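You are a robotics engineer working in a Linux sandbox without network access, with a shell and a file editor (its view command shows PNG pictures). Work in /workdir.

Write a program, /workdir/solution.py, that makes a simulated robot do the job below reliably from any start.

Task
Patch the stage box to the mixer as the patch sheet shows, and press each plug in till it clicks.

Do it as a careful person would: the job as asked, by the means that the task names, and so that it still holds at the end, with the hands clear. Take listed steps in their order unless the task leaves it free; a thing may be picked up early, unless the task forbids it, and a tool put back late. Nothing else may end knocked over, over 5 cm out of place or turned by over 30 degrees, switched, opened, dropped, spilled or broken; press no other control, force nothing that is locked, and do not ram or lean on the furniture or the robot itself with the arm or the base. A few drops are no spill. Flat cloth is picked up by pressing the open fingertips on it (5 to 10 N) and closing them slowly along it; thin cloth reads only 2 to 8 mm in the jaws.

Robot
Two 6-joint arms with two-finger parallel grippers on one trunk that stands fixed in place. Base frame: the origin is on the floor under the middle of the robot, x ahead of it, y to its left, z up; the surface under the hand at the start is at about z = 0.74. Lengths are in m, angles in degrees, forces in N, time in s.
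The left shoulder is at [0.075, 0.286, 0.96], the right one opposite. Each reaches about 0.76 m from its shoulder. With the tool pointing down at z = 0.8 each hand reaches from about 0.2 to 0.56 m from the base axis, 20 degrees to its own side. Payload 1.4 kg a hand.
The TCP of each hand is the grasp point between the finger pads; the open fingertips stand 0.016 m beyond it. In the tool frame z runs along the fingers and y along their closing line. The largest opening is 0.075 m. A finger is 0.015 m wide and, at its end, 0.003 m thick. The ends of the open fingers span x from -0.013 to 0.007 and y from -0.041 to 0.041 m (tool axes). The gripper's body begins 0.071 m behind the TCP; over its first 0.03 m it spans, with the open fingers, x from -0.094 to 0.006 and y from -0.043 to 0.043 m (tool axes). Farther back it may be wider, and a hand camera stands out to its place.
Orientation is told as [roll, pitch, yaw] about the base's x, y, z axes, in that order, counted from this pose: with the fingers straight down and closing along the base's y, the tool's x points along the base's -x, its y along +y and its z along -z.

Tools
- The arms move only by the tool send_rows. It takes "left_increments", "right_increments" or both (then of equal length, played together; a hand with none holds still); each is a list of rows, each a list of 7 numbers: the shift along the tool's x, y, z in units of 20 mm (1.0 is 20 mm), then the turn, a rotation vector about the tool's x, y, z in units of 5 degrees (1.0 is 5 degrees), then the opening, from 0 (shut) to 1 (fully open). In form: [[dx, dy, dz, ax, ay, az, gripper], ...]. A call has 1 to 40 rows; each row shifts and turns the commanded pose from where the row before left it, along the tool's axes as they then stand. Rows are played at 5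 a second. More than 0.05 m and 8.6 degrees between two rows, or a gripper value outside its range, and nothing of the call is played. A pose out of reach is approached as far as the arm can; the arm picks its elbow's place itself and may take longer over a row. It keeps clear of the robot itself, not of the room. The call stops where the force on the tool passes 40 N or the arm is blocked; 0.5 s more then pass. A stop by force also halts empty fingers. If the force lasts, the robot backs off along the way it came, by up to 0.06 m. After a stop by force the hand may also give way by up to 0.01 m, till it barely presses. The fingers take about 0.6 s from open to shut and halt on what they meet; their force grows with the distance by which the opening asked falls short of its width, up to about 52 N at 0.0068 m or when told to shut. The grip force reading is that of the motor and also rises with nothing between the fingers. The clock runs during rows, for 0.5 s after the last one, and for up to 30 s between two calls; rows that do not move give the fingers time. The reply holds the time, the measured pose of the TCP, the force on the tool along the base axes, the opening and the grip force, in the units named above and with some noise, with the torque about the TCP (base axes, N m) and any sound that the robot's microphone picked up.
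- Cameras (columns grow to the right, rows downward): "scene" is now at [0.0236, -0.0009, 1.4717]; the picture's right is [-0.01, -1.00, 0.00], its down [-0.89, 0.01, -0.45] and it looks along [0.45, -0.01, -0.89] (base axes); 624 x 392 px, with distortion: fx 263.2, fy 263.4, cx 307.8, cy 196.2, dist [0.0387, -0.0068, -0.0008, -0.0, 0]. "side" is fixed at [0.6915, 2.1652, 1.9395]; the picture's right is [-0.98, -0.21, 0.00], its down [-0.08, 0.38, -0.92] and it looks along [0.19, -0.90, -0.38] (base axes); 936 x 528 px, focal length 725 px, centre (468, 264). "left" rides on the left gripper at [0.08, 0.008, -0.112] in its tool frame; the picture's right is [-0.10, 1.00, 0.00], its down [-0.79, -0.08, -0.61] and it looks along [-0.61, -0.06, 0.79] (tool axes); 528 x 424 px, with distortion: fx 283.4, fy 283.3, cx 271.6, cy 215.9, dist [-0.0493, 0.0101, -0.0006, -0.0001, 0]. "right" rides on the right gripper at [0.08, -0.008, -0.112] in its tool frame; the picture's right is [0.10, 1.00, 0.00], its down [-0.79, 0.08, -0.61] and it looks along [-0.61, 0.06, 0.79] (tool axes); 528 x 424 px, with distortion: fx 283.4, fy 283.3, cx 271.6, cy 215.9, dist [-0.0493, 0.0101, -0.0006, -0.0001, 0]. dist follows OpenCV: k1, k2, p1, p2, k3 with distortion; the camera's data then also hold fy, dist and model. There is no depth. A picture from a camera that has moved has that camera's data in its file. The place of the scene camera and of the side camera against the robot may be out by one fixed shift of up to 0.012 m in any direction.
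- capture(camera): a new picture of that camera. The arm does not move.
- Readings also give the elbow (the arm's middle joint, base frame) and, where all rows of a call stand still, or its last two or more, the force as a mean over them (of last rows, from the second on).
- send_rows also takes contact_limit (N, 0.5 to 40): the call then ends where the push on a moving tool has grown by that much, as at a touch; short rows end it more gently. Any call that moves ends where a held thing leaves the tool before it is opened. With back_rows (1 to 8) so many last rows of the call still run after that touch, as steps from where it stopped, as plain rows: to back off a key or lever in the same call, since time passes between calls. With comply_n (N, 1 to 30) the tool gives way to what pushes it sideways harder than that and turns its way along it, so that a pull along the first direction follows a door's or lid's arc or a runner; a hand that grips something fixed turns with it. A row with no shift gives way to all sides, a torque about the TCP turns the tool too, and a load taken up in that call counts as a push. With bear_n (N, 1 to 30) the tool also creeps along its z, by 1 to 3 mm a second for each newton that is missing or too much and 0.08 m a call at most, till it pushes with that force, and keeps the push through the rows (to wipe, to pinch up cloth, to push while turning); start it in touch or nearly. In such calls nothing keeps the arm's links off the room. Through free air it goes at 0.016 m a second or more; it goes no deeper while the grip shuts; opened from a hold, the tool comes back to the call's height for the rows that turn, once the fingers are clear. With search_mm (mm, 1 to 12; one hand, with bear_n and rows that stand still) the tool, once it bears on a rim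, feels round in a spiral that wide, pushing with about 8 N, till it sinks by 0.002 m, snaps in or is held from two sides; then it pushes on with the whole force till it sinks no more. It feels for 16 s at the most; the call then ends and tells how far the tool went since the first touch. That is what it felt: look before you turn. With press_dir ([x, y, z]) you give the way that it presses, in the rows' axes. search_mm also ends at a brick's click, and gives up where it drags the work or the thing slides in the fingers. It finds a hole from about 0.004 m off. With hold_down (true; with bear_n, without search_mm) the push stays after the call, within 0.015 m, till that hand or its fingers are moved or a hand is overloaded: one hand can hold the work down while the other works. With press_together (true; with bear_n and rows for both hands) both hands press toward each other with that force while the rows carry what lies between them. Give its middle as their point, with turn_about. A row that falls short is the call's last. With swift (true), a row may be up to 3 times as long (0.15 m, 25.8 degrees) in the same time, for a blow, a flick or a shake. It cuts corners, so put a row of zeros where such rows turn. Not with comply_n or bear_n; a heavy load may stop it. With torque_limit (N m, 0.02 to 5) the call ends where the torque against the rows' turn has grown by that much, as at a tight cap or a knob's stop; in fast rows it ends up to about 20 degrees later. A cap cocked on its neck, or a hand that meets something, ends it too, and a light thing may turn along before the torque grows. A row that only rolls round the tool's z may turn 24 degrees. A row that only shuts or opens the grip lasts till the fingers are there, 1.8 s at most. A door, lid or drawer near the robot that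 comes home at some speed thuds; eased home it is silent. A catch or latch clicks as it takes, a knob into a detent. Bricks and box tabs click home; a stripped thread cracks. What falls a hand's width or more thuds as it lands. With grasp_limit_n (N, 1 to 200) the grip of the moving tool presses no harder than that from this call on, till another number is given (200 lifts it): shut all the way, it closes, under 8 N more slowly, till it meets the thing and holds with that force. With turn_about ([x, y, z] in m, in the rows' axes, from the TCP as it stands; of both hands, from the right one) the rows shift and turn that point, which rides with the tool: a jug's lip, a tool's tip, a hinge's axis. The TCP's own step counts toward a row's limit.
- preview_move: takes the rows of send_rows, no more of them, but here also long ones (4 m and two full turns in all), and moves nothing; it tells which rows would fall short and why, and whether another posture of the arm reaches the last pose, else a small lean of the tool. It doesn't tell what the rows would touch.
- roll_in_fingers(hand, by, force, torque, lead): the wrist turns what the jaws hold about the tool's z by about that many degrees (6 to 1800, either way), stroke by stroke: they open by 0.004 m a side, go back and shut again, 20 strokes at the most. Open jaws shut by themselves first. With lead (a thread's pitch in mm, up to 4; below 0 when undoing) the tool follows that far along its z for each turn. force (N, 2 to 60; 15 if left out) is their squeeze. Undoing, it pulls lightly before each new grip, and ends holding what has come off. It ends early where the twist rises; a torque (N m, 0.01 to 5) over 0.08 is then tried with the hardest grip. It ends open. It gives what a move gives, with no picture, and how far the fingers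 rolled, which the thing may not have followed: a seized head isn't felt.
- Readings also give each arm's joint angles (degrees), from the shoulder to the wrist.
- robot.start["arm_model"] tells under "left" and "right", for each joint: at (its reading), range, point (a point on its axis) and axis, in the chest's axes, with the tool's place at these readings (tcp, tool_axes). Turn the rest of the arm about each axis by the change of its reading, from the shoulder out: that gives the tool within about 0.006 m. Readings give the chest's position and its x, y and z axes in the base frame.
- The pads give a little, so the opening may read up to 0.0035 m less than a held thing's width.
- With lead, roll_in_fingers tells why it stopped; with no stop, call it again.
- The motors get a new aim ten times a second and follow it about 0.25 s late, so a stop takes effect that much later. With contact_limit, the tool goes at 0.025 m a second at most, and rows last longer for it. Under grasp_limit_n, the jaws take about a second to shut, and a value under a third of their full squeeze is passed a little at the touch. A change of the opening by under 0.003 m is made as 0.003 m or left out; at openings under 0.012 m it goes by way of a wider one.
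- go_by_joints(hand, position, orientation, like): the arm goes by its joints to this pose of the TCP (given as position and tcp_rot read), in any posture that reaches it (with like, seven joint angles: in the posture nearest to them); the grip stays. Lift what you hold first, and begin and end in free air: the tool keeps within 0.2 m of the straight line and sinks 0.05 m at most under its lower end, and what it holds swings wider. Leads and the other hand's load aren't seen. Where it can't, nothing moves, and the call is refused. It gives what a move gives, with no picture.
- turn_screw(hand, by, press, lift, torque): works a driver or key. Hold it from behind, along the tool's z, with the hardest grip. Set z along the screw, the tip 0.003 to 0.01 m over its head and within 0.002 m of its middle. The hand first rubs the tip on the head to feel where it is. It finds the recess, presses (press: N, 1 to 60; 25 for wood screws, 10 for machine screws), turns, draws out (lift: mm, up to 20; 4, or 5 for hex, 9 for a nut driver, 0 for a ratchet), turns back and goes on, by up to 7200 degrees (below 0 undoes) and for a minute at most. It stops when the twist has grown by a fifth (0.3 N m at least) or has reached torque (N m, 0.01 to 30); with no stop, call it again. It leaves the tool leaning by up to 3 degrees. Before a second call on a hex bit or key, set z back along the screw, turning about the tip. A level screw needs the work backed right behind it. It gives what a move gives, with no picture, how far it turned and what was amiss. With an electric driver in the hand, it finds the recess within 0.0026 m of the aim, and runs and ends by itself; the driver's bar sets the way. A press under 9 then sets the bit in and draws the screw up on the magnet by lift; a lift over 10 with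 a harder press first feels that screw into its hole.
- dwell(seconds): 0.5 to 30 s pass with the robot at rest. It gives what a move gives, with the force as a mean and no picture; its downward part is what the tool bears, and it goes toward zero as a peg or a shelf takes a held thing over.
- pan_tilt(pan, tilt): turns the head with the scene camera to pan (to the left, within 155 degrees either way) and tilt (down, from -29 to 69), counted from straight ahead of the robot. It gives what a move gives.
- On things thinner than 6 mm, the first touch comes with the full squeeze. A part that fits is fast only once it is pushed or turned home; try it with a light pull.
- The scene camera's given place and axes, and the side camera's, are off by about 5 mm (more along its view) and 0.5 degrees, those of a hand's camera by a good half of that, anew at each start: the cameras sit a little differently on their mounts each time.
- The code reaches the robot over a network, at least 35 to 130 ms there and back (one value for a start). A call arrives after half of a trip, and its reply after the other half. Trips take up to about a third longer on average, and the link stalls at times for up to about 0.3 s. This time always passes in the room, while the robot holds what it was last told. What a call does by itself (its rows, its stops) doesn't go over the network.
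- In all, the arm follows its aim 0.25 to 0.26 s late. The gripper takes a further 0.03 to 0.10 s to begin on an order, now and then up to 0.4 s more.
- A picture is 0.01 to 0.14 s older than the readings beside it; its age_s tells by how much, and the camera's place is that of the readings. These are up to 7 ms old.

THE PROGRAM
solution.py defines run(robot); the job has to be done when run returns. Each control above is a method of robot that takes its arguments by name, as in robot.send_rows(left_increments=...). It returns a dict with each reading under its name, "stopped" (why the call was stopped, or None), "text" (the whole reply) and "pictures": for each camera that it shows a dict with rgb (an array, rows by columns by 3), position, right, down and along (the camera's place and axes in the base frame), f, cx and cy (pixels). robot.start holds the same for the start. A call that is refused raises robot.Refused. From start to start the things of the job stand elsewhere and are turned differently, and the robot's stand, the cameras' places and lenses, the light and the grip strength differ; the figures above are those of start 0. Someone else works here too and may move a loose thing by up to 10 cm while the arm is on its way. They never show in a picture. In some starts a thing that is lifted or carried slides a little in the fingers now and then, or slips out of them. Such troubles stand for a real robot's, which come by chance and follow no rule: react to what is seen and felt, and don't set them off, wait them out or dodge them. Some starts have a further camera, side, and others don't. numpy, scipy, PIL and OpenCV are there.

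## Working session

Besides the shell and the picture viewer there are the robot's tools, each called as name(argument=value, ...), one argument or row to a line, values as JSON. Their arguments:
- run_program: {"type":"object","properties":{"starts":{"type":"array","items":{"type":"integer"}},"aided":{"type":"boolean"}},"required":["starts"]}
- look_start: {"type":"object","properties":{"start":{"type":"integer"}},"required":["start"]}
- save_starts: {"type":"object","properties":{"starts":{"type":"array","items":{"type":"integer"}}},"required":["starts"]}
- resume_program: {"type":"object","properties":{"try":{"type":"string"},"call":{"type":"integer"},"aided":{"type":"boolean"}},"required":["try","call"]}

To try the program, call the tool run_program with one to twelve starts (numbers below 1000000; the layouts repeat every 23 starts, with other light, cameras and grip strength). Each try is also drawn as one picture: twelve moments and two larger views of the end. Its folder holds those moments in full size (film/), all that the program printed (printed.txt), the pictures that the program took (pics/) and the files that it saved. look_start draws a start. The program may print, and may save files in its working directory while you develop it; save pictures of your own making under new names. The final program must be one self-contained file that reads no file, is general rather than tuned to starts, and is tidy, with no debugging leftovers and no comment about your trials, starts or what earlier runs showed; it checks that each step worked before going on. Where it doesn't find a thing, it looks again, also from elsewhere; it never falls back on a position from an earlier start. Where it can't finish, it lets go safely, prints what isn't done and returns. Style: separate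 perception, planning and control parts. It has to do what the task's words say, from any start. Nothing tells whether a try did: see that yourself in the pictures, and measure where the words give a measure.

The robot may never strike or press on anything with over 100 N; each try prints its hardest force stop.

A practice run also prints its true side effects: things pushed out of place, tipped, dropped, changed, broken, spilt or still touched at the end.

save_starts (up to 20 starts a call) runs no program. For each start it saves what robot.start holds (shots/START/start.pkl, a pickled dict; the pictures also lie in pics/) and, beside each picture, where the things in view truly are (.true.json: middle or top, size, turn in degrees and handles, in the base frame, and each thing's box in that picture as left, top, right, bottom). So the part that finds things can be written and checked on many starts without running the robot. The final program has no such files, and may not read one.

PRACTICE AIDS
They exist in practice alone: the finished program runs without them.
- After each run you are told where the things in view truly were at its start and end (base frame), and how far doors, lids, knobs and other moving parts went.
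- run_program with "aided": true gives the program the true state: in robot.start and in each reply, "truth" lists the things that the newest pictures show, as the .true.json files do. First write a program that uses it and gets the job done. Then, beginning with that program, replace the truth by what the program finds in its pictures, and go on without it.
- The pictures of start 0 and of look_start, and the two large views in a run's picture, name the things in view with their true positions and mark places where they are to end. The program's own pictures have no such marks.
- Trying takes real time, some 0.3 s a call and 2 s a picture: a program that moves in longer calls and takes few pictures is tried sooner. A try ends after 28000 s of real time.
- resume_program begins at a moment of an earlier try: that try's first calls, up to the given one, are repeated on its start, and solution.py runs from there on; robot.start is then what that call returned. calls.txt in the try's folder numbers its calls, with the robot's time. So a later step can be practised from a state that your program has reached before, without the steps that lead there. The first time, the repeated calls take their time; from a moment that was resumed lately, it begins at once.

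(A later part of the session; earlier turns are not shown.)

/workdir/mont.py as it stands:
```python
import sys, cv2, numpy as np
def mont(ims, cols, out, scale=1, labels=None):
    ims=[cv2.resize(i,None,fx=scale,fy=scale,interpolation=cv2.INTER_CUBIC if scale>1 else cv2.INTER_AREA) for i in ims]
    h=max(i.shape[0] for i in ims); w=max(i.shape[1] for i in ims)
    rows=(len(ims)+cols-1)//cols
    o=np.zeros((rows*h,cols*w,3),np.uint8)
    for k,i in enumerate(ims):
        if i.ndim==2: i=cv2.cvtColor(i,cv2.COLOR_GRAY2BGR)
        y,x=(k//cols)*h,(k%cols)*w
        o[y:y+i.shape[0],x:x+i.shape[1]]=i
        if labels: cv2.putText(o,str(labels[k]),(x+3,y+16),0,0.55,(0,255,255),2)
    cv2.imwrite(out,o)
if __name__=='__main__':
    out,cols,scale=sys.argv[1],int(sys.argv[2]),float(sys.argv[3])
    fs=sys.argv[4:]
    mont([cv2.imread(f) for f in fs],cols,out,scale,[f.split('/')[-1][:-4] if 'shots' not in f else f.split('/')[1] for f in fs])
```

```bash
cd /workdir && cat src/70_control.py; cat dev/hooks.py dev/x1.py lg.sh show.py
```

```text
# ======================================================================================================================
# Control
# ======================================================================================================================

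ROW_UNITS = np.r_[[20 * MM] * 3, [5 * DEG] * 3]
JOINT_FRICTION = np.array([0.16, 0.3, 0.14, 0.18, 0.22, 0.16]) * DEG
JOINT_STIFFNESS = np.array([80, 80, 80, 10, 10, 10])
PLUG_WIDTHS = (15 * MM, 22 * MM)


class Arms:
    """Moves the arms and takes their pictures. Joints and poses are the true ones, as far as the calibration knows.

    The robot takes steps from its last commanded pose, so that pose (the aim) is kept track of. Each joint's aim leads
    its goal by what friction will hold it back.
    """

    def __init__(self, robot, calibration):
        self.robot, self.calibration, self.reading = robot, calibration, robot.start
        self.aims = {hand: self._read_pose(hand) for hand in HANDS}
        self.leads = {hand: np.zeros(6) for hand in HANDS}
        self.grips = {hand: FULL_OPENING for hand in HANDS}

    def _read_pose(self, hand):
        return frame(tool_rotation(*self.reading[f"{hand}_tcp_rot"]), self.reading[f"{hand}_position"])

    def _read_joints(self, hand):
        return solve_joints(hand, self._read_pose(hand))[0]

    def joints(self, hand):
        return self.calibration.true_joints(hand, self._read_joints(hand))

    def tool(self, hand):
        return forward(hand, self.joints(hand))

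    def opening(self, hand):
        return max(self.reading[f"{hand}_gripper_width"], 0.0)

    def force(self, hand):
        return np.array(self.reading[f"{hand}_contact_force"])

    def holds_plug(self, hand):
        return self.grips[hand] == 0 and PLUG_WIDTHS[0] < self.opening(hand) < PLUG_WIDTHS[1]

    def heard_click(self):
        return any("snap" in line or "click" in line for line in self.reading["text"].splitlines() if line.startswith("heard"))

    def picture(self, hand):
        picture = Picture(self.robot.capture(camera=hand)["pictures"][hand])
        picture.hand, picture.read = hand, solve_joints(hand, picture.pose @ inverse(CAMERA_MOUNT[hand]))[0]
        return self.place(picture)

    def place(self, picture):
        """Sets the camera and the grippers of the newest picture where the calibration puts them."""
        hand, other = picture.hand, OTHER[picture.hand]
        picture.tool = forward(hand, self.calibration.true_joints(hand, picture.read))
        picture.pose = picture.tool @ self.calibration.mount(hand)
        picture.grippers = [(hand, picture.tool, self.opening(hand)), (other, self.tool(other), self.opening(other))]
        return picture

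    def _send(self, hand, steps, **options):
        rows = [[*map(float, step / ROW_UNITS), self.grips[hand] / FULL_OPENING] for step in steps]
        try:
            self.reading = self.robot.send_rows(**{f"{hand}_increments": rows}, **options)
        except self.robot.Refused as refusal:
            raise Trouble(f"the {hand} arm refused a move: {refusal}") from refusal

    def _take_up_aim(self, hand):
        self.aims[hand] = forward(hand, self._read_joints(hand) + self.leads[hand])

    def grip(self, hand, opening):
        """Sets the fingers; 0 shuts them with their full force."""
        if opening != self.grips[hand]:
            self.grips[hand] = opening
            self._send(hand, np.zeros((3, 6)))

    def follow(self, hand, path, pace=1.0, **options):
        """Goes along closely spaced joint angles. Returns whether the arm got to their end."""
        read = np.vstack([self._read_joints(hand), self.calibration.read_joints(hand, path)])
        distance, angle = separation(*(forward(hand, part) for part in (read[:-1], read[1:])))
        progress = np.r_[0, np.cumsum(np.maximum(distance / 0.032, angle / (6 * DEG)))] / pace
        marks = np.linspace(0, progress[-1], int(progress[-1]) + 2)
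        read = np.stack([np.interp(marks, progress, column) for column in read.T], 1)
        for start in range(0, len(read) - 1, 39):
            part, aims = read[start:start + 40], [self.aims[hand]]
            for before, joints in zip(part, part[1:]):
                self.leads[hand] = np.clip(self.leads[hand] + 3 * (joints - before), -JOINT_FRICTION, JOINT_FRICTION)
                aims.append(forward(hand, joints + self.leads[hand]))
            self._send(hand, step_between(np.array(aims), np.array(aims[1:] + aims[-1:])), **options)
            miss = step_between(forward(hand, part[-1]), self._read_pose(hand))
            self.aims[hand] = aims[-1] @ step_pose(0.35 * miss)
            if self.reading["stopped"] or np.linalg.norm(miss[:3]) > 15 * MM:
                self._take_up_aim(hand)
                return False
        return True

    def travel(self, hand, corners, pace=1.0):
        corners = [self.joints(hand), *corners]
        if not self.follow(hand, np.vstack([joint_line(a, b, DEG) for a, b in zip(corners, corners[1:])]), pace):
            raise Trouble(f"the {hand} arm was held up on its way")

    def move(self, hand, goal, pace=0.5, **options):
        """Takes the tool straight to a pose, or as far as it reaches. Returns whether it got there."""
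        path, margins = solve_joints(hand, straight_path(self.tool(hand), goal, 20))
        reached = np.cumprod(margins > min(0, margins[0] - 0.2 * DEG)).astype(bool)
        return reached.any() and self.follow(hand, path[reached], pace, **options) and reached.all()

    def settle(self, hand, goal, tolerance, point=np.zeros(3), way=Z, tries=5):
        """Goes to a pose and corrects till a point of the tool is that near its place across the given way."""
        for _ in range(tries):
            if not self.move(hand, goal):
                raise Trouble(f"the {hand} hand did not get to its place")
            miss = apply(inverse(goal) @ self.tool(hand), point) - point
            if np.linalg.norm(np.cross(miss, way)) < tolerance and abs(miss @ way) < 2 * tolerance:
                break

    def push(self, hand, pose, point, force):
        """Aims the soft joints so that the tool, standing at a pose, pushes with a force through one of its points."""
        joints = self.calibration.read_joints(hand, solve_joints(hand, pose)[0])
        points = apply(forward(hand, joints + 1e-5 * np.eye(7, 6, -1)), point)
        loaded = joints + (points[1:] - points[0]) @ force / 1e-5 / JOINT_STIFFNESS
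        aims = [self.aims[hand], *forward(hand, joint_line(solve_joints(hand, self.aims[hand])[0], loaded, 1.5 * DEG))]
        self._send(hand, step_between(np.array(aims), np.array(aims[1:] + aims[-1:])))
        self.aims[hand], self.leads[hand] = aims[-1], np.zeros(6)
        if self.reading["stopped"]:
            self._take_up_aim(hand)


import pickle, time, traceback
np.set_printoptions(precision=1,suppress=True,linewidth=220)
DEV={'n':0,'call':0,'fits':[],'truth':{},'pics':{},'depth':0}
SC=np.r_[[1000]*3,[1/DEG]*3]
def desc(g):
    z=g[:3,2];b=np.arccos(-z[2])/DEG*(1 if g[2,0]<0 else -1);c=apply(g,CAMERA_MOUNT['left'][:3,3]*[1,0,1])
    return '%s%.0f b%.0f f%.0f'%('R' if holds_rear(g) else 'N',apply(g,8*MM*Z)[2]*1000,b,np.arctan2(z[1],z[0])/DEG)
def say(*a): print(' '*DEV['depth']+' '.join(str(x) for x in a))
class Spy:
    def __init__(s,r): s.r=r;s.start=r.start;s.Refused=r.Refused
    def capture(s,camera):
        r=s.r.capture(camera=camera);DEV['n']+=1;DEV['call']+=1
        for t in r.get('truth',[]): DEV['truth'][t['name']]=t
        return r
    def send_rows(s,**k):
        if DEV.get('preview') and len(list(k.values())[0])>4:
            t=s.r.preview_move(**{a:b for a,b in k.items() if 'incr' in a})['text'];DEV['call']+=1
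            if 'short' in t or DEV['preview']==1: say('PREVIEW',t[:600]);DEV['preview']=2
        r=s.r.send_rows(**k);DEV['call']+=1
        h='left' if 'left_increments' in k else 'right'
        extra=[l for l in r['text'].split('\n') if l.strip() and not l.startswith(('left','right','chest','head','clock'))]
        F=np.array(r[h+'_contact_force'])
        if extra or r['stopped'] or len(k)>1 or np.linalg.norm(F)>18: say('#%d'%DEV['call'],h,{a:b for a,b in k.items() if 'incr' not in a and a!='press_dir'},'t%.0f'%r['clock'],'F',F,'w',r[h+'_gripper_width'],'STOP' if r['stopped'] else '',r['stopped'] or '',extra)
        return r
    def __getattr__(s,n): return getattr(s.r,n)
def wrap(cls,name,after=None,before=None):
    f=getattr(cls,name)
    def g(self,*a,**k):
        if before: say('>',name,before(self,*a,**k));DEV['depth']+=1
        try: r=f(self,*a,**k)
        finally:
            if before: DEV['depth']-=1
        if after:
            t=after(self,r,*a,**k)
            if t: say(name,t)
        return r
    setattr(cls,name,g)
def _pic(self,p,hand):
    p.n=DEV['n'];DEV['pics'][p.n]=dict(pose=p.pose,grippers=p.grippers,hand=hand,call=DEV['call'],read=p.read,focal=p.focal,centre=p.centre,distortion=p.distortion)
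wrap(Arms,'picture',_pic)
_fp=fit_plug
def fit_plug(picture,colour,kind,prior,stiff,*a):
    f=_fp(picture,colour,kind,prior,stiff,*a)
    if kind:
        DEV['fits'].append(('plug',picture.n,picture.pose,colour,kind,f.pose,f.with_stripe,prior,stiff))
        say('pic%d %s fit'%(picture.n,picture.hand),colour,kind,'share %.2f n%.0f sc%.1f fr%.2f st%d'%(f.share,f.count,f.score,f.front,f.with_stripe),step_between(prior,f.pose)*SC,'' if f.good() else 'BAD')
    return f
_fps=find_plugs
def find_plugs(picture,colour,table):
    r=_fps(picture,colour,table)
    for f in r:
        DEV['fits'].append(('plug',picture.n,picture.pose,colour,f.kind(),f.pose,f.with_stripe,None,None))
    return r
def _scan(self,r,p):
    o=[]
    for pl in r:
        t=DEV['truth'].get(str(pl));o.append('%s%s%s%s'%(pl.colour[0],pl.kind[0],(pl.middle()*1000).round().astype(int),'' if not t else 'e%.0f'%(1000*np.linalg.norm(pl.middle()-t['centre']))))
    return 'pic%d '%p.n+' '.join(o)
wrap(Job,'scan',_scan)
_fpa=fit_panel
def fit_panel(picture,name,pose,a,b):
    f=_fpa(picture,name,pose,a,b)
    if b<2*DEG:
        DEV['fits'].append(('panel',picture.n,picture.pose,name,f.pose));say('pic%d'%picture.n,name,'share %.2f n%.0f'%(f.share,f.count),step_between(pose,f.pose)*SC)
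    return f
for _n in ('pick','insert','hand_over','locate','put_down','pull_clear','recover','try_socket'): wrap(Job,_n,before=lambda s,p,*a,**k:'%s call%d t%.0f cpu%.0f'%(p,DEV['call'],s.arms.reading['clock'],time.process_time()))
wrap(Job,'study_grasp',lambda s,r,p,*a,**k:'%s %s w%.1f'%(s.hand,desc(s.held),s.arms.opening(s.hand)*1000))
wrap(Job,'sight_socket',lambda s,r,p,*a,**k:'tip %s tilt %s F %s'%(r[1]*1000,step_between(r[0],p.pose)[3:]/DEG,s.arms.force(s.hand)))
wrap(GraspPlanner,'picks',lambda s,r,*a:['%.1f %s %s o%.0f'%(c,h,desc(g),o*1000) for c,h,g,o in r[:2]] or 'none')
wrap(GraspPlanner,'next_hand_over',lambda s,r,g,held,*a:'%s at %s gap %.0f'%(desc(r[0]),(r[1][:3,3]*1000).round(),grasps_gap(g,held,r[0][None])[0]*1000))
wrap(Arms,'settle',lambda s,r,h,goal,*a,**k:'%s'%(step_between(goal,s.tool(h))*SC))
wrap(Arms,'follow',lambda s,r,h,path,*a,**k:'' if r else 'FAILED %s miss %s goal %s q %s now %s'%(h,step_between(forward(h,path[-1]),s.tool(h))*SC,forward(h,path[-1])[:3,3]*1000,s.calibration.read_joints(h,path[-1])/DEG,s._read_joints(h)/DEG))
def dump(job=None):
    pickle.dump({'fits':DEV['fits'],'pics':DEV['pics']},open('log.pkl','wb'))
SHEET={'red':('A','3'),'blue':('B','1'),'yellow':('C','6'),'green':('E','2'),'orange':('F','5')}
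def setup(robot):
    job=Job(Spy(robot))
    for c,(a,b) in SHEET.items():
        f,m=Plug(c,'female',a),Plug(c,'male',b);f.partner,m.partner=m,f;job.plugs+=[f,m]
    return job

def whole(robot,order):
    job=setup(robot)
    try:
        job.calibrate()
        for kind in KINDS:
            for col in order[kind]:
                p=[p for p in job.plugs if p.colour==col and p.kind==kind][0]
                job.patch(p);print('RESULT',p,p in job.room.seated,p.setbacks)
        for h in HANDS: job.park(h)
    except Exception: print(traceback.format_exc())
    print('SEATED',len(job.room.seated),[(str(p),p.setbacks,p in job.room.seated) for p in job.plugs if p.setbacks or p not in job.room.seated])
    dump()
def run(robot):
    whole(robot,{'female':('blue','green','yellow','orange','red'),'male':('red','orange','blue','green','yellow')})
#!/bin/bash
# lg.sh RUN_START : overview
f=$(ls -d runs/$1*)/printed.txt
grep -nE "^ *> (pick|hand_over|insert|put_down|pull_clear|try_socket)|plug: |RESULT|FAILED|STOP|heard|picks|next_hand|Error|SEATED|BAD" $f | sed -E 's/ +/ /g; s/ plug//; s/cpu[0-9]+//' | cut -c1-${2:-150}
"""python3 show.py RUN pics... [-s scale] [-c cols] [-z (crop round the fit)] [-r raw]"""
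from lib import *
import pickle,sys,glob,json
from mont import mont
def load(run):
    d=glob.glob(f'runs/{int(run):03d}_start*')[0] if str(run).isdigit() else glob.glob(f'runs/{run}*')[0]
    L=pickle.load(open(d+'/log.pkl','rb'))
    files=sorted((f for f in glob.glob(d+'/pics/*.png') if not f.split('/')[-1].startswith('000')),key=lambda f:int(f.split('/')[-1].split('_')[0]))
    files=[f for f in files if f.endswith(('left.png','right.png'))]
    def pic(n):
        f=files[n-1];j=json.load(open(f[:-4]+'.json'));m=L['pics'][n]
        p=Picture(dict(rgb=cv2.imread(f)[...,::-1],f=m['focal'][0],fy=m['focal'][1],cx=m['centre'][0],cy=m['centre'][1],dist=m['distortion'],right=X,down=Y,along=Z,position=np.zeros(3)))
        p.pose,p.grippers,p.hand,p.read,p.n=m['pose'],m['grippers'],m['hand'],m['read'],n;p.tool=p.grippers[0][1]
        return p
    return L,pic,d
def dots(im,px,sc,col):
    for q in px: cv2.circle(im,tuple(int(round(x)) for x in np.clip((q+.5)*sc-.5,-50,5000)),1,col,-1)
if __name__=='__main__':
    a=sys.argv[2:];opt=lambda k,d:float(a.pop(a.index(k)+1)) if k in a else d
    sc=opt('-s',1.5);cols=int(opt('-c',2));zoom='-z' in a;raw='-r' in a
    ns=[]
    for x in a:
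        if x[0]!='-': ns+=list(range(int(x.split(':')[0]),int(x.split(':')[-1])+1))
    L,pic,d=load(sys.argv[1]);ims=[]
    for n in ns:
        p=pic(n);im=cv2.resize(np.ascontiguousarray(p.rgb[...,::-1]),None,fx=sc,fy=sc,interpolation=cv2.INTER_CUBIC);c=np.array([264,150])
        for f in L['fits']:
            if f[1]!=n: continue
            p.pose=f[2]
            if f[0]=='plug':
                if not raw: dots(im,p.project(apply(f[5],plug_edges(p,f[5],f[3],f[4],f[6])[:,:3])),sc,(255,0,255))
                if f[7] is not None:
                    c=p.project(apply(f[7],20*MM*Z))
                    if not raw: dots(im,p.project(apply(f[7],np.linspace(-.011,.057,8)[:,None]*Z)),sc,(0,255,255))
            elif not raw: dots(im,p.project(apply(f[4],PANEL_EDGES[f[3]][:,:3])),sc,(0,255,0))
        if zoom:
            x,y=(np.clip(c,(110,110),(418,314))*sc).astype(int);r=int(110*sc);im=im[y-r:y+r,x-r:x+r]
        ims.append(im)
    mont(ims,cols,'v/a.png',1,[f'{n} {L["pics"][n]["hand"]}' for n in ns])
```

```bash
cd /workdir && cat src/80_job.py
```

```text
# ======================================================================================================================
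# The job
# ======================================================================================================================

PARKING = {hand: solve_joints(hand, frame(tool_rotation(0, -10, 0), (0.27, 0.4 * SIDE[hand], 1.02)))[0] for hand in HANDS}
CALIBRATION_VIEWS = [(0.26, (0, -5, 0)), (0.21, (-20, -30, -25)), (0.22, (15, 10, -70)), (0.22, (-15, 5, 35)),
                     (0.2, (10, -40, 10))]
END_ON = 22 * DEG
SIDES = np.arange(36) * 10 * DEG


def unrolled(pose, like):
    """A plug's pose, rolled about its axis to be as near as may be to another."""
    turned = pose[:3, :3].T @ like[:3, :3]
    return pose @ frame(turn(np.arctan2(turned[1, 0] - turned[0, 1], turned[0, 0] + turned[1, 1]) * Z))


class Plug:
    """One end of a lead: its socket, its last known pose, and the odds of its stripe being on each side of that pose."""

    def __init__(self, colour, kind, socket_name):
        self.colour, self.kind, self.panel = colour, kind, PANEL_OF[kind]
        self.index = SOCKET_NAMES[self.panel].index(socket_name)
        self.pose, self.odds, self.partner, self.setbacks = None, np.ones(len(SIDES)), None, 0

    def __str__(self):
        return f"{self.colour} {self.kind} plug"

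    def socket(self, calibration):
        return socket_pose(calibration.panel(self.panel), self.index)

    def middle(self):
        return apply(self.pose, 22 * MM * Z)

    def note(self, fit, picture, afresh=False):
        """Takes in a fit. Where it shows no stripe, the pose is rolled to where the stripe most likely is."""
        self.pose = fit.pose
        if fit.with_stripe:
            self.odds = np.where(SIDES == 0, 1, 0.002)
            return
        outward = -ring(SIDES)
        points = STRIPE_RADIUS * outward[:, None] + np.linspace(*STRIPE, 6)[:, None] * Z
        shown = picture.shows(apply(fit.pose, points.reshape(-1, 3))).reshape(len(SIDES), -1).mean(1)
        shown *= np.clip((outward @ unit(apply(inverse(fit.pose), picture.pose[:3, 3]) - points.mean((0, 1))) - 0.3) / 0.3, 0, 1)
        odds = (1 if afresh else self.odds) * (1 - 0.97 * shown ** 2)
        best = (np.exp(3 * np.cos(SIDES - SIDES[:, None])) @ odds).argmax()
        self.pose, self.odds = fit.pose @ frame(turn(SIDES[best] * Z)), np.roll(odds, -best)


class Job:
    """Carries out the patch, one plug after the other."""

    def __init__(self, robot):
        self.calibration = Calibration()
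        self.arms = Arms(robot, self.calibration)
        self.room = Room(self.calibration)
        self.plugs = []
        self.hand = self.held = self.leash = None

    # ---- getting about

    def posture(self, hand):
        return Posture(hand, self.arms.joints(hand), self.arms.opening(hand), self.held if hand == self.hand else None)

    def travel(self, hand, joints, opening=None):
        """Goes to joint angles by a free way; the fingers are set first."""
        if np.abs(joints - self.arms.joints(hand)).max() < 1.5 * DEG and opening is None:
            return
        if opening is not None:
            self.arms.grip(hand, opening)
        load = (self.held, self.leash) if hand == self.hand else ()
        route = plan_route(self.room, hand, self.arms.joints(hand), joints, self.arms.opening(hand), self.posture(OTHER[hand]), *load)
        self.arms.travel(hand, route, 0.7 if load else 1.0)

    def travel_to(self, hand, pose, opening=None):
        self.travel(hand, solve_joints(hand, pose)[0], opening)

    def park(self, hand):
        self.travel(hand, PARKING[hand])

    def view(self, hand, target, distance, orientation, opening=None):
        """A picture of a point, with the tool about at an orientation that is given as for the left hand."""
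        self.park(OTHER[hand])
        rotation = tool_rotation(*np.multiply(orientation, (SIDE[hand], 1, SIDE[hand])))
        joints, cost = plan_view(self.room, hand, np.asarray(target), distance, rotation, self.posture(OTHER[hand]))
        if cost == np.inf:
            raise Trouble(f"the {hand} hand cannot look there")
        self.travel(hand, joints, opening)
        return self.arms.picture(hand)

    # ---- the panels

    def sight_panel(self, picture, name, fit):
        self.calibration.add_sight(picture.hand, picture.read, picture.pose, name, fit)

    def mixer_row(self):
        """The middle of the mixer's sockets, as far as it is known yet."""
        for name, behind in zip(PANELS, (0, 0.12)):
            if name in self.calibration.place_of:
                return apply(self.calibration.panel(name), -behind * X)
        return np.array([0.4, -0.06, NOMINAL_TABLE + PANEL_HEIGHT])

    def calibrate(self):
        for hand in HANDS:
            pictures = []
            for distance, orientation in CALIBRATION_VIEWS:
                target = self.mixer_row() + (0.02, 0.02 * SIDE[hand], 0)
                picture = self.view(hand, target, distance, orientation, FULL_OPENING)
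                pictures.append(picture)
                for name in PANELS:
                    fit = find_panel(picture, name, self.calibration.table() + PANEL_HEIGHT)
                    if fit is not None:
                        self.sight_panel(picture, name, fit)
                if self.calibration.place_of:
                    self.calibration.solve()
                if "stage box" in self.calibration.place_of:
                    self.room.sheet = Solid(apply(self.calibration.panel("stage box"), np.array(
                        [(x + .3 * z, y, z) for x in (.075, .3) for y in (-.25, .25) for z in (-.05, .28)])))
            self.calibration.mount_fits[hand] = fit_mount(hand, pictures)
            self.calibration.solve()

    # ---- finding plugs

    def loose_plugs(self):
        return [plug for plug in self.plugs if plug not in self.room.seated]

    def scan(self, picture):
        """Notes the loose plugs that a picture shows, and returns them."""
        found = []
        seated = [apply(plug.socket(self.calibration), AT_BAND[:3, 3]) for plug in self.room.seated]
        for colour in {plug.colour for plug in self.loose_plugs()}:
            fits = [fit for fit in find_plugs(picture, colour, self.calibration.table())
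                    if all(np.linalg.norm(apply(fit.pose, AT_BAND[:3, 3]) - band) > 0.018 for band in seated)]
            fits = sorted(sorted(fits, key=lambda fit: -fit.merit)[:2], key=lambda fit: fit.front)
            kinds = KINDS if len(fits) == 2 else [fit.kind() for fit in fits]
            ends = [plug for plug in self.loose_plugs() if plug.colour == colour]
            for fit, kind in zip(fits, kinds):
                for plug in ends:
                    if plug.kind == kind or len(ends) == len(fits) == 1:
                        plug.note(fit, picture, afresh=True)
                        found.append(plug)
        return found

    def look_down(self, target, distance):
        hand = "left" if target[1] > self.calibration.panel("mixer")[1, 3] / 2 else "right"
        out = target - arm_base(hand)
        return self.view(hand, target, distance, (0, 8, SIDE[hand] * np.arctan2(out[1], out[0]) / DEG), FULL_OPENING)

    def search_points(self, plug):
        mixer, table = self.calibration.panel("mixer")[:3, 3], self.calibration.table()
        points = np.array([(mixer[0] + x, mixer[1] + y, table + 0.01) for x in (-0.07, 0.1) for y in (0.32, -0.32, 0, 0.5, -0.45)])
        hint = next((known.middle() for known in (plug, plug.partner) if known.pose is not None), None)
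        return points if hint is None else points[np.argsort(np.linalg.norm(points - hint, axis=1))]

    def locate(self, plug):
        """Ends with the plug's pose known from a close look."""
        if plug.pose is not None and plug in self.scan(self.look_down(plug.middle(), 0.22)):
            return
        for point in self.search_points(plug):
            if plug in self.scan(self.look_down(point, 0.3)) and plug in self.scan(self.look_down(plug.middle(), 0.2)):
                return
        raise Trouble(f"the {plug} is nowhere to be seen")

    def refit(self, plug, picture, shifts, turns, about=AT_BAND, with_nose=True):
        """Follows a plug into a new picture; returns its pose with the roll it had, or None if it is not there."""
        before = plug.pose
        if abs(unit(picture.pose[:3, 3] - plug.middle()) @ before[:3, 2]) > np.cos(END_ON):
            return before
        fit = fit_plug(picture, plug.colour, plug.kind, before, springs(shifts, turns, about), with_nose)
        if not fit.good():
            return None
        plug.note(fit, picture)
        return unrolled(fit.pose, before)

    # ---- handling a plug

    def planner(self, plug):
        partner = plug.partner
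        tied = partner in self.room.seated
        if tied:
            self.leash = apply(partner.socket(self.calibration), TAIL * Z)
        else:
            self.leash = apply((plug if partner.pose is None else partner).pose, TAIL * Z)
        return GraspPlanner(self.room, plug.socket(self.calibration), self.leash, tied, plug.setbacks)

    def neighbours(self, plug):
        others = [other for other in self.loose_plugs() if other is not plug and other.pose is not None]
        return np.array([apply(other.pose, PLUG_SPINE) for other in others]).reshape(-1, 3)

    def check_grip(self, plug):
        if not self.arms.holds_plug(self.hand):
            raise Trouble(f"the {plug} is not in the {self.hand} hand")

    def study_grasp(self, plug, picture=None, with_nose=True):
        """Sees how the plug sits in the hand that holds it. Returns whether it was seen."""
        self.check_grip(plug)
        picture = picture or self.arms.picture(self.hand)
        plug.pose = picture.tool @ inverse(self.held)
        across = unit(self.held[:3, 1] * (1, 1, 0))
        pinch = frame(np.c_[np.cross(across, Z), across, Z], self.held[2, 3] * Z)
        seen = any(self.refit(plug, picture, (give * MM, 1 * MM, give * MM), (2 * DEG, 2.4 * give * DEG, 10 * DEG), pinch,
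                              with_nose) is not None for give in (2.5, 7))
        self.held = inverse(plug.pose) @ picture.tool
        return seen

    def close_in(self, plug, hand, pose, grasp, tolerance):
        """From the backed-off pose, takes the open fingers round a plug, looking once more on the way, and shuts them."""
        self.arms.settle(hand, pose @ grasp @ shift(z=-22 * MM), 2 * MM, tries=2)
        seen = self.refit(plug, self.arms.picture(hand), 2 * MM, (2 * DEG, 2 * DEG, 10 * DEG))
        if seen is None:
            raise Trouble(f"the {plug} is no longer before the {hand} hand")
        self.arms.settle(hand, unrolled(seen, pose) @ grasp, tolerance, tries=3)
        self.arms.grip(hand, 0)

    def let_go(self, hand):
        if hand == self.hand:
            self.hand = self.held = None
        self.arms.grip(hand, max(self.arms.grips[hand], LEAVING_OPENING))
        self.arms.move(hand, self.arms.tool(hand) @ shift(z=-BACK_OFF))

    def pull_clear(self, plug, hand):
        """Pulls a plug by its pinched cord into the open beside the panels."""
        mixer = self.calibration.panel("mixer")
        y = apply(inverse(mixer), plug.middle())[1]
        way = (np.copysign(max(PANEL_HALF_WIDTH + 0.075, abs(y) + 0.03), y) - y) * mixer[:3, 1]
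        start = self.arms.tool(hand)
        for offset in (0.015 * Z, way + 0.015 * Z, way + 0.003 * Z):
            self.arms.move(hand, frame(position=offset) @ start)
        plug.pose = frame(position=way) @ plug.pose
        self.let_go(hand)

    def pick(self, plug):
        self.locate(plug)
        options = self.planner(plug).picks(plug.pose, self.neighbours(plug))
        if not options:
            raise Trouble(f"no hand can take the {plug} where it lies")
        _, hand, grasp, opening = options[0]
        self.park(OTHER[hand])
        self.travel_to(hand, plug.pose @ grasp @ shift(z=-BACK_OFF), opening)
        pose = self.refit(plug, self.arms.picture(hand), 4 * MM, (4 * DEG, 4 * DEG, 15 * DEG))
        if pose is None:
            raise Trouble(f"the {plug} is no longer where it was")
        self.close_in(plug, hand, pose, grasp, 1.5 * MM)
        if holds_cord(grasp):
            return self.pull_clear(plug, hand)
        self.hand, self.held = hand, inverse(plug.pose) @ self.arms.tool(hand)
        self.check_grip(plug)
        self.arms.move(hand, shift(z=0.06) @ self.arms.tool(hand))
        self.study_grasp(plug)

    def put_down(self, plug):
        hand = self.hand
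        now = self.arms.tool(hand) @ inverse(self.held)
        pose = self.planner(plug).resting_place(hand, self.held, now, self.neighbours(plug))
        self.travel_to(hand, shift(z=0.03) @ pose @ self.held)
        self.arms.move(hand, pose @ self.held)
        plug.pose = pose
        self.let_go(hand)

    def hand_over(self, plug, planner):
        giver, taker, near = self.hand, OTHER[self.hand], None
        for _ in range(4):
            grasp, near = planner.next_hand_over(giver, self.held, near)
            self.park(taker)
            self.travel_to(giver, near @ self.held)
            self.study_grasp(plug)
            self.travel_to(taker, plug.pose @ grasp @ shift(z=-BACK_OFF), TAKING_OPENING)
            pose = self.refit(plug, self.arms.picture(taker), 5 * MM, (3 * DEG, 3 * DEG, 15 * DEG))
            if pose is None:
                raise Trouble(f"the {taker} hand does not see the {plug}")
            roll = inverse(pose) @ plug.pose
            self.held = inverse(roll) @ self.held
            if planner.cost_to_go(taker, inverse(roll) @ grasp) < planner.cost_to_go(taker, grasp) + 0.8:
                break
            near = near @ roll
        self.close_in(plug, taker, pose, grasp, 1.2 * MM)
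        if not self.arms.holds_plug(taker):
            raise Trouble(f"the {taker} hand missed the {plug}")
        self.hand, self.held = taker, inverse(plug.pose) @ self.arms.tool(taker)
        self.let_go(giver)
        self.study_grasp(plug)

    # ---- plugging in

    def sight_socket(self, plug, touching=False):
        """Sees the held plug and its socket in one picture. Returns the socket's pose and where the nose's tip is in it."""
        picture, nose = self.arms.picture(self.hand), -NOSE_LENGTH[plug.kind] * Z
        if not self.study_grasp(plug, picture, with_nose=False):
            raise Trouble(f"the {plug} is not seen in the {self.hand} hand")
        panel = self.calibration.panel(plug.panel)
        if touching:
            panel = frame(position=apply(plug.pose, nose + 2 * MM * Z) - socket_pose(panel, plug.index)[:3, 3]) @ panel
        fit = fit_panel(picture, plug.panel, panel, 3.5 * MM, (1.5 if touching else 0.7) * DEG)
        if fit.share < 0.5 or fit.count < 30:
            raise Trouble(f"the {plug.panel} is not where it was")
        socket = socket_pose(fit.pose, plug.index)
        return socket, apply(inverse(socket) @ plug.pose, nose)

    def hover(self, plug, socket, height):
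        back, nose = inverse(self.held), NOSE_LENGTH[plug.kind]
        self.arms.settle(self.hand, socket @ shift(z=nose + height) @ self.held, 0.7 * MM, apply(back, -nose * Z), back[:3, 2], 7)

    def press(self, plug, socket, held, depth, force):
        """Presses the plug along its socket. Returns whether it clicked."""
        nose = NOSE_LENGTH[plug.kind]
        self.arms.push(self.hand, socket @ shift(z=nose - depth) @ held, apply(inverse(held), -nose * Z), -force * Z)
        return self.arms.heard_click()

    def try_socket(self, plug, aside):
        """Lines the nose up over the socket, or a little aside, and presses it in if it enters. Returns whether it is home."""
        nose = NOSE_LENGTH[plug.kind]
        self.hover(plug, self.sight_socket(plug)[0], 8 * MM)
        for _ in range(3):
            socket = self.sight_socket(plug)[0] @ shift(*aside)
            self.hover(plug, socket, 2.5 * MM)
            socket, tip = self.sight_socket(plug)
            if np.linalg.norm(tip[:2] - aside) < 1.3 * MM:
                break
        socket, held = socket @ shift(*aside), self.held
        self.arms.move(self.hand, socket @ shift(z=nose - 1.5 * MM) @ held, 0.1)
        clicked, depths = False, []
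        for force in (3, 8):
            clicked = clicked or self.press(plug, socket, held, 2 * MM, force)
            depths += [] if clicked else [-self.sight_socket(plug, touching=True)[1][2]]
        entered = clicked or depths[1] > 2.5 * MM or depths[1] - depths[0] > 0.8 * MM
        for force in range(10, 41, 4) if entered else ():
            clicked = clicked or self.press(plug, socket, held, nose, force)
        self.press(plug, socket, held, nose if entered else 0, 0)
        if self.sight_socket(plug)[1][2] < -nose + (3.5 if clicked else 1.5) * MM:
            return True
        self.arms.move(self.hand, socket @ shift(z=nose + 0.01) @ held, 0.3)
        return False

    def insert(self, plug):
        self.park(OTHER[self.hand])
        self.travel_to(self.hand, plug.socket(self.calibration) @ shift(z=NOSE_LENGTH[plug.kind] + 0.02) @ self.held)
        for aside in (0, 0, 2 * MM, -2 * MM, 4 * MM, -4 * MM):
            if self.try_socket(plug, aside * unit(self.held[:2, 2])):
                self.room.seated.append(plug)
                return self.let_go(self.hand)
        raise Trouble(f"the {plug} does not go in")

    # ---- the whole job

    def advance(self, plug):
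        """Takes the next step toward a plug's socket."""
        if self.hand is None:
            return self.pick(plug)
        planner = self.planner(plug)
        if planner.insertion_cost(self.hand, self.held) < 3.5:
            return self.insert(plug)
        if planner.cost_to_go(self.hand, self.held) < np.inf:
            return self.hand_over(plug, planner)
        self.put_down(plug)

    def recover(self, plug):
        """Draws back each hand that does not hold the plug."""
        for hand in HANDS:
            if hand != self.hand or not self.arms.holds_plug(hand):
                if self.arms.grips[hand] < FULL_OPENING and np.abs(self.arms.joints(hand) - PARKING[hand]).max() > 3 * DEG:
                    self.let_go(hand)

    def patch(self, plug):
        """Works on a plug till it is in, or too much has gone wrong; then the hands are empty."""
        troubles = 0
        for _ in range(20):
            try:
                if troubles % 3 == 2 and self.hand is not None:
                    troubles += 1
                    self.put_down(plug)
                self.advance(plug)
            except Trouble as trouble:
                print(f"{plug}: {trouble}")
                troubles, plug.setbacks = troubles + 1, plug.setbacks + 1
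                self.recover(plug)
            if plug in self.room.seated or troubles >= 5:
                break
        if self.hand is not None:
            self.put_down(plug)
```

```bash
cd /workdir && for d in runs/017*; do echo $d; ls -l --time-style=full-iso $d/pics | sed -n '2p;5p;100p;$p' ; ls $d/pics | wc -l; tail -3 $d/calls.txt | cut -c1-200; grep -o "cpu[0-9]*" $d/printed.txt | tail -1; done; ./lg.sh 017_start0 130 | head -150
```

```text
runs/017_start0
-rw-r--r-- 1 agent agent    279 1970-01-01 00:00:00.000000000 +0000 000_left.json
-rw-r--r-- 1 agent agent 364185 1970-01-01 00:00:00.000000000 +0000 000_right.png
-rw-r--r-- 1 agent agent    279 1970-01-01 00:00:00.000000000 +0000 172_left.json
-rw-r--r-- 1 agent agent 369042 1970-01-01 00:00:00.000000000 +0000 915_right.png
544
855 1830.4 s send_rows
856 1831.9 s send_rows
857 1834.5 s send_rows
cpu594
runs/017_start6
-rw-r--r-- 1 agent agent    279 1970-01-01 00:00:00.000000000 +0000 000_left.json
-rw-r--r-- 1 agent agent 297670 1970-01-01 00:00:00.000000000 +0000 000_right.png
-rw-r--r-- 1 agent agent    278 1970-01-01 00:00:00.000000000 +0000 174_right.json
-rw-r--r-- 1 agent agent 301708 1970-01-01 00:00:00.000000000 +0000 842_right.png
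492
784 1513.3 s send_rows
785 1514.9 s send_rows
786 1518.1 s send_rows
cpu396
1:> pick blue female call22 t50 
5: picks ['1.4 left N7 b114 f1 o38', '1.8 right N7 b114 f1 o38']
12:> hand_over blue female call36 t84 
13: next_hand_over R34 b32 f0 at [367. 125. 906.] gap 6
22:> insert blue female call51 t105 
23: > try_socket blue female call53 t113 
46: #76 right {} t133 F [ 0.7 0.7 15.4] w 0.0183 ['heard: snap']
51:RESULT blue female True 0
52:> pick green female call80 t138 
64:green female: the green female plug is nowhere to be seen
66:> pick green female call110 t236 
78:green female: the green female plug is nowhere to be seen
80:> pick green female call138 t336 
92:green female: the green female plug is nowhere to be seen
94:> pick green female call166 t437 
106:green female: the green female plug is nowhere to be seen
108:> pick green female call194 t536 
120:green female: the green female plug is nowhere to be seen
122:RESULT green female False 5
123:> pick yellow female call222 t630 
126: picks ['3.5 left R37 b85 f-0 o38', '3.6 left R37 b72 f-0 o38']
133:> hand_over yellow female call234 t651 
134: next_hand_over N7 b-140 f120 at [368. 106. 951.] gap 11
143:> hand_over yellow female call246 t672 
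144: next_hand_over R36 b45 f-15 at [463. -27. 996.] gap 10
147:yellow female: no free way for the left arm
149:> hand_over yellow female call251 t690 
150: next_hand_over R36 b45 f-15 at [ 410. 61. 1009.] gap 5
154: next_hand_over R36 b45 f-15 at [332. 69. 978.] gap 9
163:> insert yellow female call268 t726 
164: > try_socket yellow female call270 t741 
205: #298 left {} t764 F [-2.3 3.5 13.1] w 0.0181 ['heard: snap']
210:RESULT yellow female True 1
211:> pick orange female call302 t768 
214: picks ['5.4 left N8 b90 f-170 o38', '5.5 left N9 b102 f-170 o38']
218: follow FAILED left miss [ -1.7 -0.2 -16.2 -0.1 0.5 -0.1] goal [269.9 167.9 760.3] q [ 33.9 25.2 130.3 21.4 92.2 -7.9] now [ 3
219:orange female: the left hand did not get to its place
221: follow FAILED left miss [ 0.7 1.1 16.7 0. -0.6 -0. ] goal [270.7 166.9 826.6] q [ 34. 15. 124.9 37.6 92.3 -7.7] now [ 33.7 16
222:> pick orange female call312 t787 
225: picks ['5.6 left N9 b102 f-177 o38', '5.6 left N8 b90 f-177 o38']
230: follow FAILED left miss [ 0.2 -0.3 -15.7 -0.4 0.9 -0.2] goal [269. 169. 761.6] q [ 33. 16.2 143.4 5. 91. -8.2] now [ 33.3 12.
231:orange female: the left hand did not get to its place
233: follow FAILED left miss [ 1.2 2. 16. 0.3 -0.9 0.2] goal [257.3 177.3 825.7] q [ 33.1 1.3 140.4 23.8 91.5 -7.8] now [ 32.4 3.9
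234:> pick orange female call322 t804 
237: picks ['5.5 left N8 b90 f-180 o38', '5.7 left N8 b102 f167 o38']
241: follow FAILED left miss [ -1.4 -0.3 -15.4 -0.1 -0.4 -0. ] goal [270.1 168.8 761.1] q [ 33.7 25. 130.3 21.6 92.2 -7.9] now [ 3
242:orange female: the left hand did not get to its place
244: follow FAILED left miss [ 1.3 0.1 15.8 0.1 0.7 0.1] goal [270. 168.3 826.5] q [ 33.8 13.9 126.1 36.5 92.3 -7.8] now [ 33.8 16
245:> pick orange female call332 t821 
248: picks ['5.5 left N8 b90 f175 o38', '5.9 left N8 b102 f162 o38']
252: follow FAILED left miss [ -1. 0.6 -15.4 -0.5 -0.3 -0.1] goal [270.3 168.4 761. ] q [ 33.7 24.9 130.5 21.3 92.1 -7.8] now [ 33
253:orange female: the left hand did not get to its place
255: follow FAILED left miss [ 2.2 1.4 16.7 0.1 0.6 -0.1] goal [270.1 168.7 826.4] q [ 33.9 13.8 126.3 36.3 92.7 -7.5] now [ 33.6 
256:> pick orange female call342 t837 
259: picks ['6.1 left N8 b102 f170 o38', '6.3 left N9 b102 f-177 o38']
264: follow FAILED left miss [ -1.1 0.4 -18.3 -0.8 1.1 -1.5] goal [269.5 170.9 763.2] q [ 24.1 18.4 140.7 9. 76.6 -14.9] now [ 23.
265:orange female: the left hand did not get to its place
267: follow FAILED left miss [ 2.6 -1. 18.5 1. -1. 1.5] goal [268.3 190.8 828.6] q [ 20.5 5.3 136.1 28.6 77.1 -17.4] now [ 21.1 7.
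268:RESULT orange female False 5
269:> pick red female call352 t854 
272: picks ['2.2 right N8 b125 f2 o38', '2.3 right N8 b135 f2 o38']
278:> hand_over red female call366 t881 
279: next_hand_over R36 b45 f-15 at [ 369. -260. 1005.] gap 7
287:> insert red female call378 t899 
288: > try_socket red female call380 t910 
329: #411 left {} t936 F [-0.2 0. 20.3] w 0.0185 ['heard: snap']
334:RESULT red female True 0
335:> pick red male call415 t942 
338: picks ['1.8 right N6 b-90 f-165 o38', '1.8 right N6 b-102 f-165 o38']
345:> hand_over red male call428 t967 
346: next_hand_over R36 b45 f0 at [ 501. -39. 1058.] gap 12
355:> insert red male call441 t988 
356: > try_socket red male call443 t1001 
379: #456 left {} t1011 F [-0.4 0.7 17. ] w 0.0181 ['heard: snap']
384:RESULT red male True 0
385:> pick orange male call460 t1016 
388: picks ['5.2 left N8 b90 f-176 o38', '5.9 left N8 b90 f171 o38']
395:> hand_over orange male call474 t1038 
396: next_hand_over R36 b45 f0 at [274. 15. 961.] gap 4
397: pic152 left fit orange male share 0.51 n30 sc3.6 fr0.14 st1 [ 0. -0.1 -0.5 -0.9 0.6 -135. ] BAD
398: pic152 left fit orange male share 0.51 n30 sc3.6 fr0.14 st1 [ 0.1 -0.1 -0.5 -0.8 0.6 -134.9] BAD
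406:> insert orange male call486 t1056 
407: > try_socket orange male call488 t1069 
430: #506 right {} t1084 F [ 1.1 3.1 18.4] w 0.0184 ['heard: snap']
435:RESULT orange male True 0
436:> pick blue male call510 t1089 
439: picks ['3.3 left N7 b114 f174 o28', '3.3 right N7 b114 f174 o28']
444: pic165 left fit blue male share 0.90 n25 sc2.2 fr0.52 st0 [-0.7 0.8 0.5 0.9 2.5 0. ] BAD
445: pic165 left fit blue male share 0.90 n25 sc2.2 fr0.52 st0 [-0.7 0.8 0.5 0.9 2.6 0. ] BAD
447:> hand_over blue male call524 t1120 
448: next_hand_over R34 b32 f0 at [385. 83. 972.] gap 8
449: pic166 left fit blue male share 0.74 n30 sc0.6 fr0.29 st1 [ -0.8 0.2 0.5 -1.5 2.5 -70.8] BAD
450: pic166 left fit blue male share 0.73 n32 sc0.4 fr0.32 st1 [ 0.3 -0.1 13.4 -3. 4.9 -72.5] BAD
452: pic167 right fit blue male share 0.53 n34 sc3.5 fr0.29 st1 [-4.4 -0.7 0.8 2.4 2. 64. ] BAD
453:blue male: the right hand does not see the blue male plug
455:> hand_over blue male call530 t1133 
456: next_hand_over R34 b32 f15 at [375. 76. 965.] gap 7
457: pic168 left fit blue male share 0.49 n22 sc2.5 fr0.31 st1 [ -0.1 -0.3 0.2 -1.4 -4.8 -59.8] BAD
458: pic168 left fit blue male share 0.49 n23 sc2.3 fr0.43 st1 [ -1.5 1. -7.7 0.2 -12.4 -51.8] BAD
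460: pic169 right fit blue male share 0.48 n39 sc3.4 fr0.28 st1 [-1.2 -4.3 -2.3 0.7 5.4 86.6] BAD
461:blue male: the right hand does not see the blue male plug
463:> put_down blue male call536 t1144 
464:> pick blue male call540 t1152 
467: picks ['2.2 left N9 b102 f-31 o38', '2.6 left N8 b102 f-1 o38']
470: pic172 left fit blue male share 0.57 n46 sc2.9 fr0.61 st1 [ -0.9 0.4 2.4 0.4 3.1 -56.9] BAD
471:blue male: the blue male plug is no longer before the left hand
473:> pick blue male call550 t1178 
476: picks ['2.6 left N8 b102 f-62 o38', '2.8 left N9 b102 f-32 o38']
481: pic176 left fit blue male share 0.61 n35 sc2.8 fr0.39 st1 [ 0.9 0.2 1.1 -0.9 0.7 -72.5] BAD
482: pic176 left fit blue male share 0.64 n39 sc2.5 fr0.40 st1 [ 2. -1.1 4.2 -1.8 1.1 -68.7] BAD
484:> hand_over blue male call564 t1204 
485: next_hand_over R34 b32 f110 at [313. 17. 974.] gap 3
486: pic177 left fit blue male share 0.59 n34 sc3.1 fr0.20 st1 [ 0.3 1.1 0.4 1.6 1.6 -43.1] BAD
487: pic177 left fit blue male share 0.59 n34 sc2.9 fr0.19 st1 [ 0.2 1.3 0.2 1.7 1.4 -43.4] BAD
493: pic180 right fit blue male share 0.52 n31 sc3.1 fr0.93 st1 [ 0.8 -0.4 -1.2 0.5 -2.6 155.9] BAD
496:> hand_over blue male call577 t1222 
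497: next_hand_over N6 b-120 f-0 at [332. 231. 910.] gap 10
506:> hand_over blue male call591 t1246 
507: next_hand_over R34 b32 f-15 at [ 458. -31. 1112.] gap 8
516:> insert blue male call605 t1273 
517: > try_socket blue male call607 t1285 
540: #625 right {} t1300 F [-1.4 0.9 19.8] w 0.0186 ['heard: snap']
545:RESULT blue male True 3
546:> pick green male call629 t1306 
558:green male: the green male plug is nowhere to be seen
560:> pick green male call659 t1384 
572:green male: the green male plug is nowhere to be seen
574:> pick green male call687 t1459 
586:green male: the green male plug is nowhere to be seen
588:> pick green male call715 t1535 
600:green male: the green male plug is nowhere to be seen
602:> pick green male call743 t1609 
614:green male: the green male plug is nowhere to be seen
616:RESULT green male False 5
617:> pick yellow male call771 t1684 
620: picks ['3.8 right R37 b100 f-17 o28', '3.9 right R36 b85 f-17 o28']
627:> hand_over yellow male call785 t1715 
628: next_hand_over N6 b-100 f-120 at [ 342. -95. 1003.] gap 10
637:> hand_over yellow male call798 t1737 
638: next_hand_over R36 b45 f0 at [445. 181. 921.] gap 11
641: pic254 right fit yellow male share 0.58 n46 sc3.2 fr0.50 st1 [ 1. 4.8 4.9 -0.4 1. -74.3] BAD
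642:yellow male: the right hand does not see the yellow male plug
644:> hand_over yellow male call806 t1763 
645: next_hand_over R34 b32 f0 at [424. 170. 942.] gap 10
649: next_hand_over R34 b32 f0 at [426. 174. 936.] gap 10
658:> insert yellow male call826 t1797 
659: > try_socket yellow male call828 t1807 
691: #852 right {} t1827 F [ 2.2 1.1 11.8] w 0.0185 ['heard: snap']
696:RESULT yellow male True 1
697:SEATED 7 [('blue male', 3, True), ('yellow female plug', 1, True), ('yellow male plug', 1, True), ('green female plug', 5, Fal
```

```bash
cd /workdir && python3 show.py 017_start0 152 165 166 167 168 169 172 176 177 180 254 181 -s 2 -c 4 -z -r
```

```text
(no output)
```

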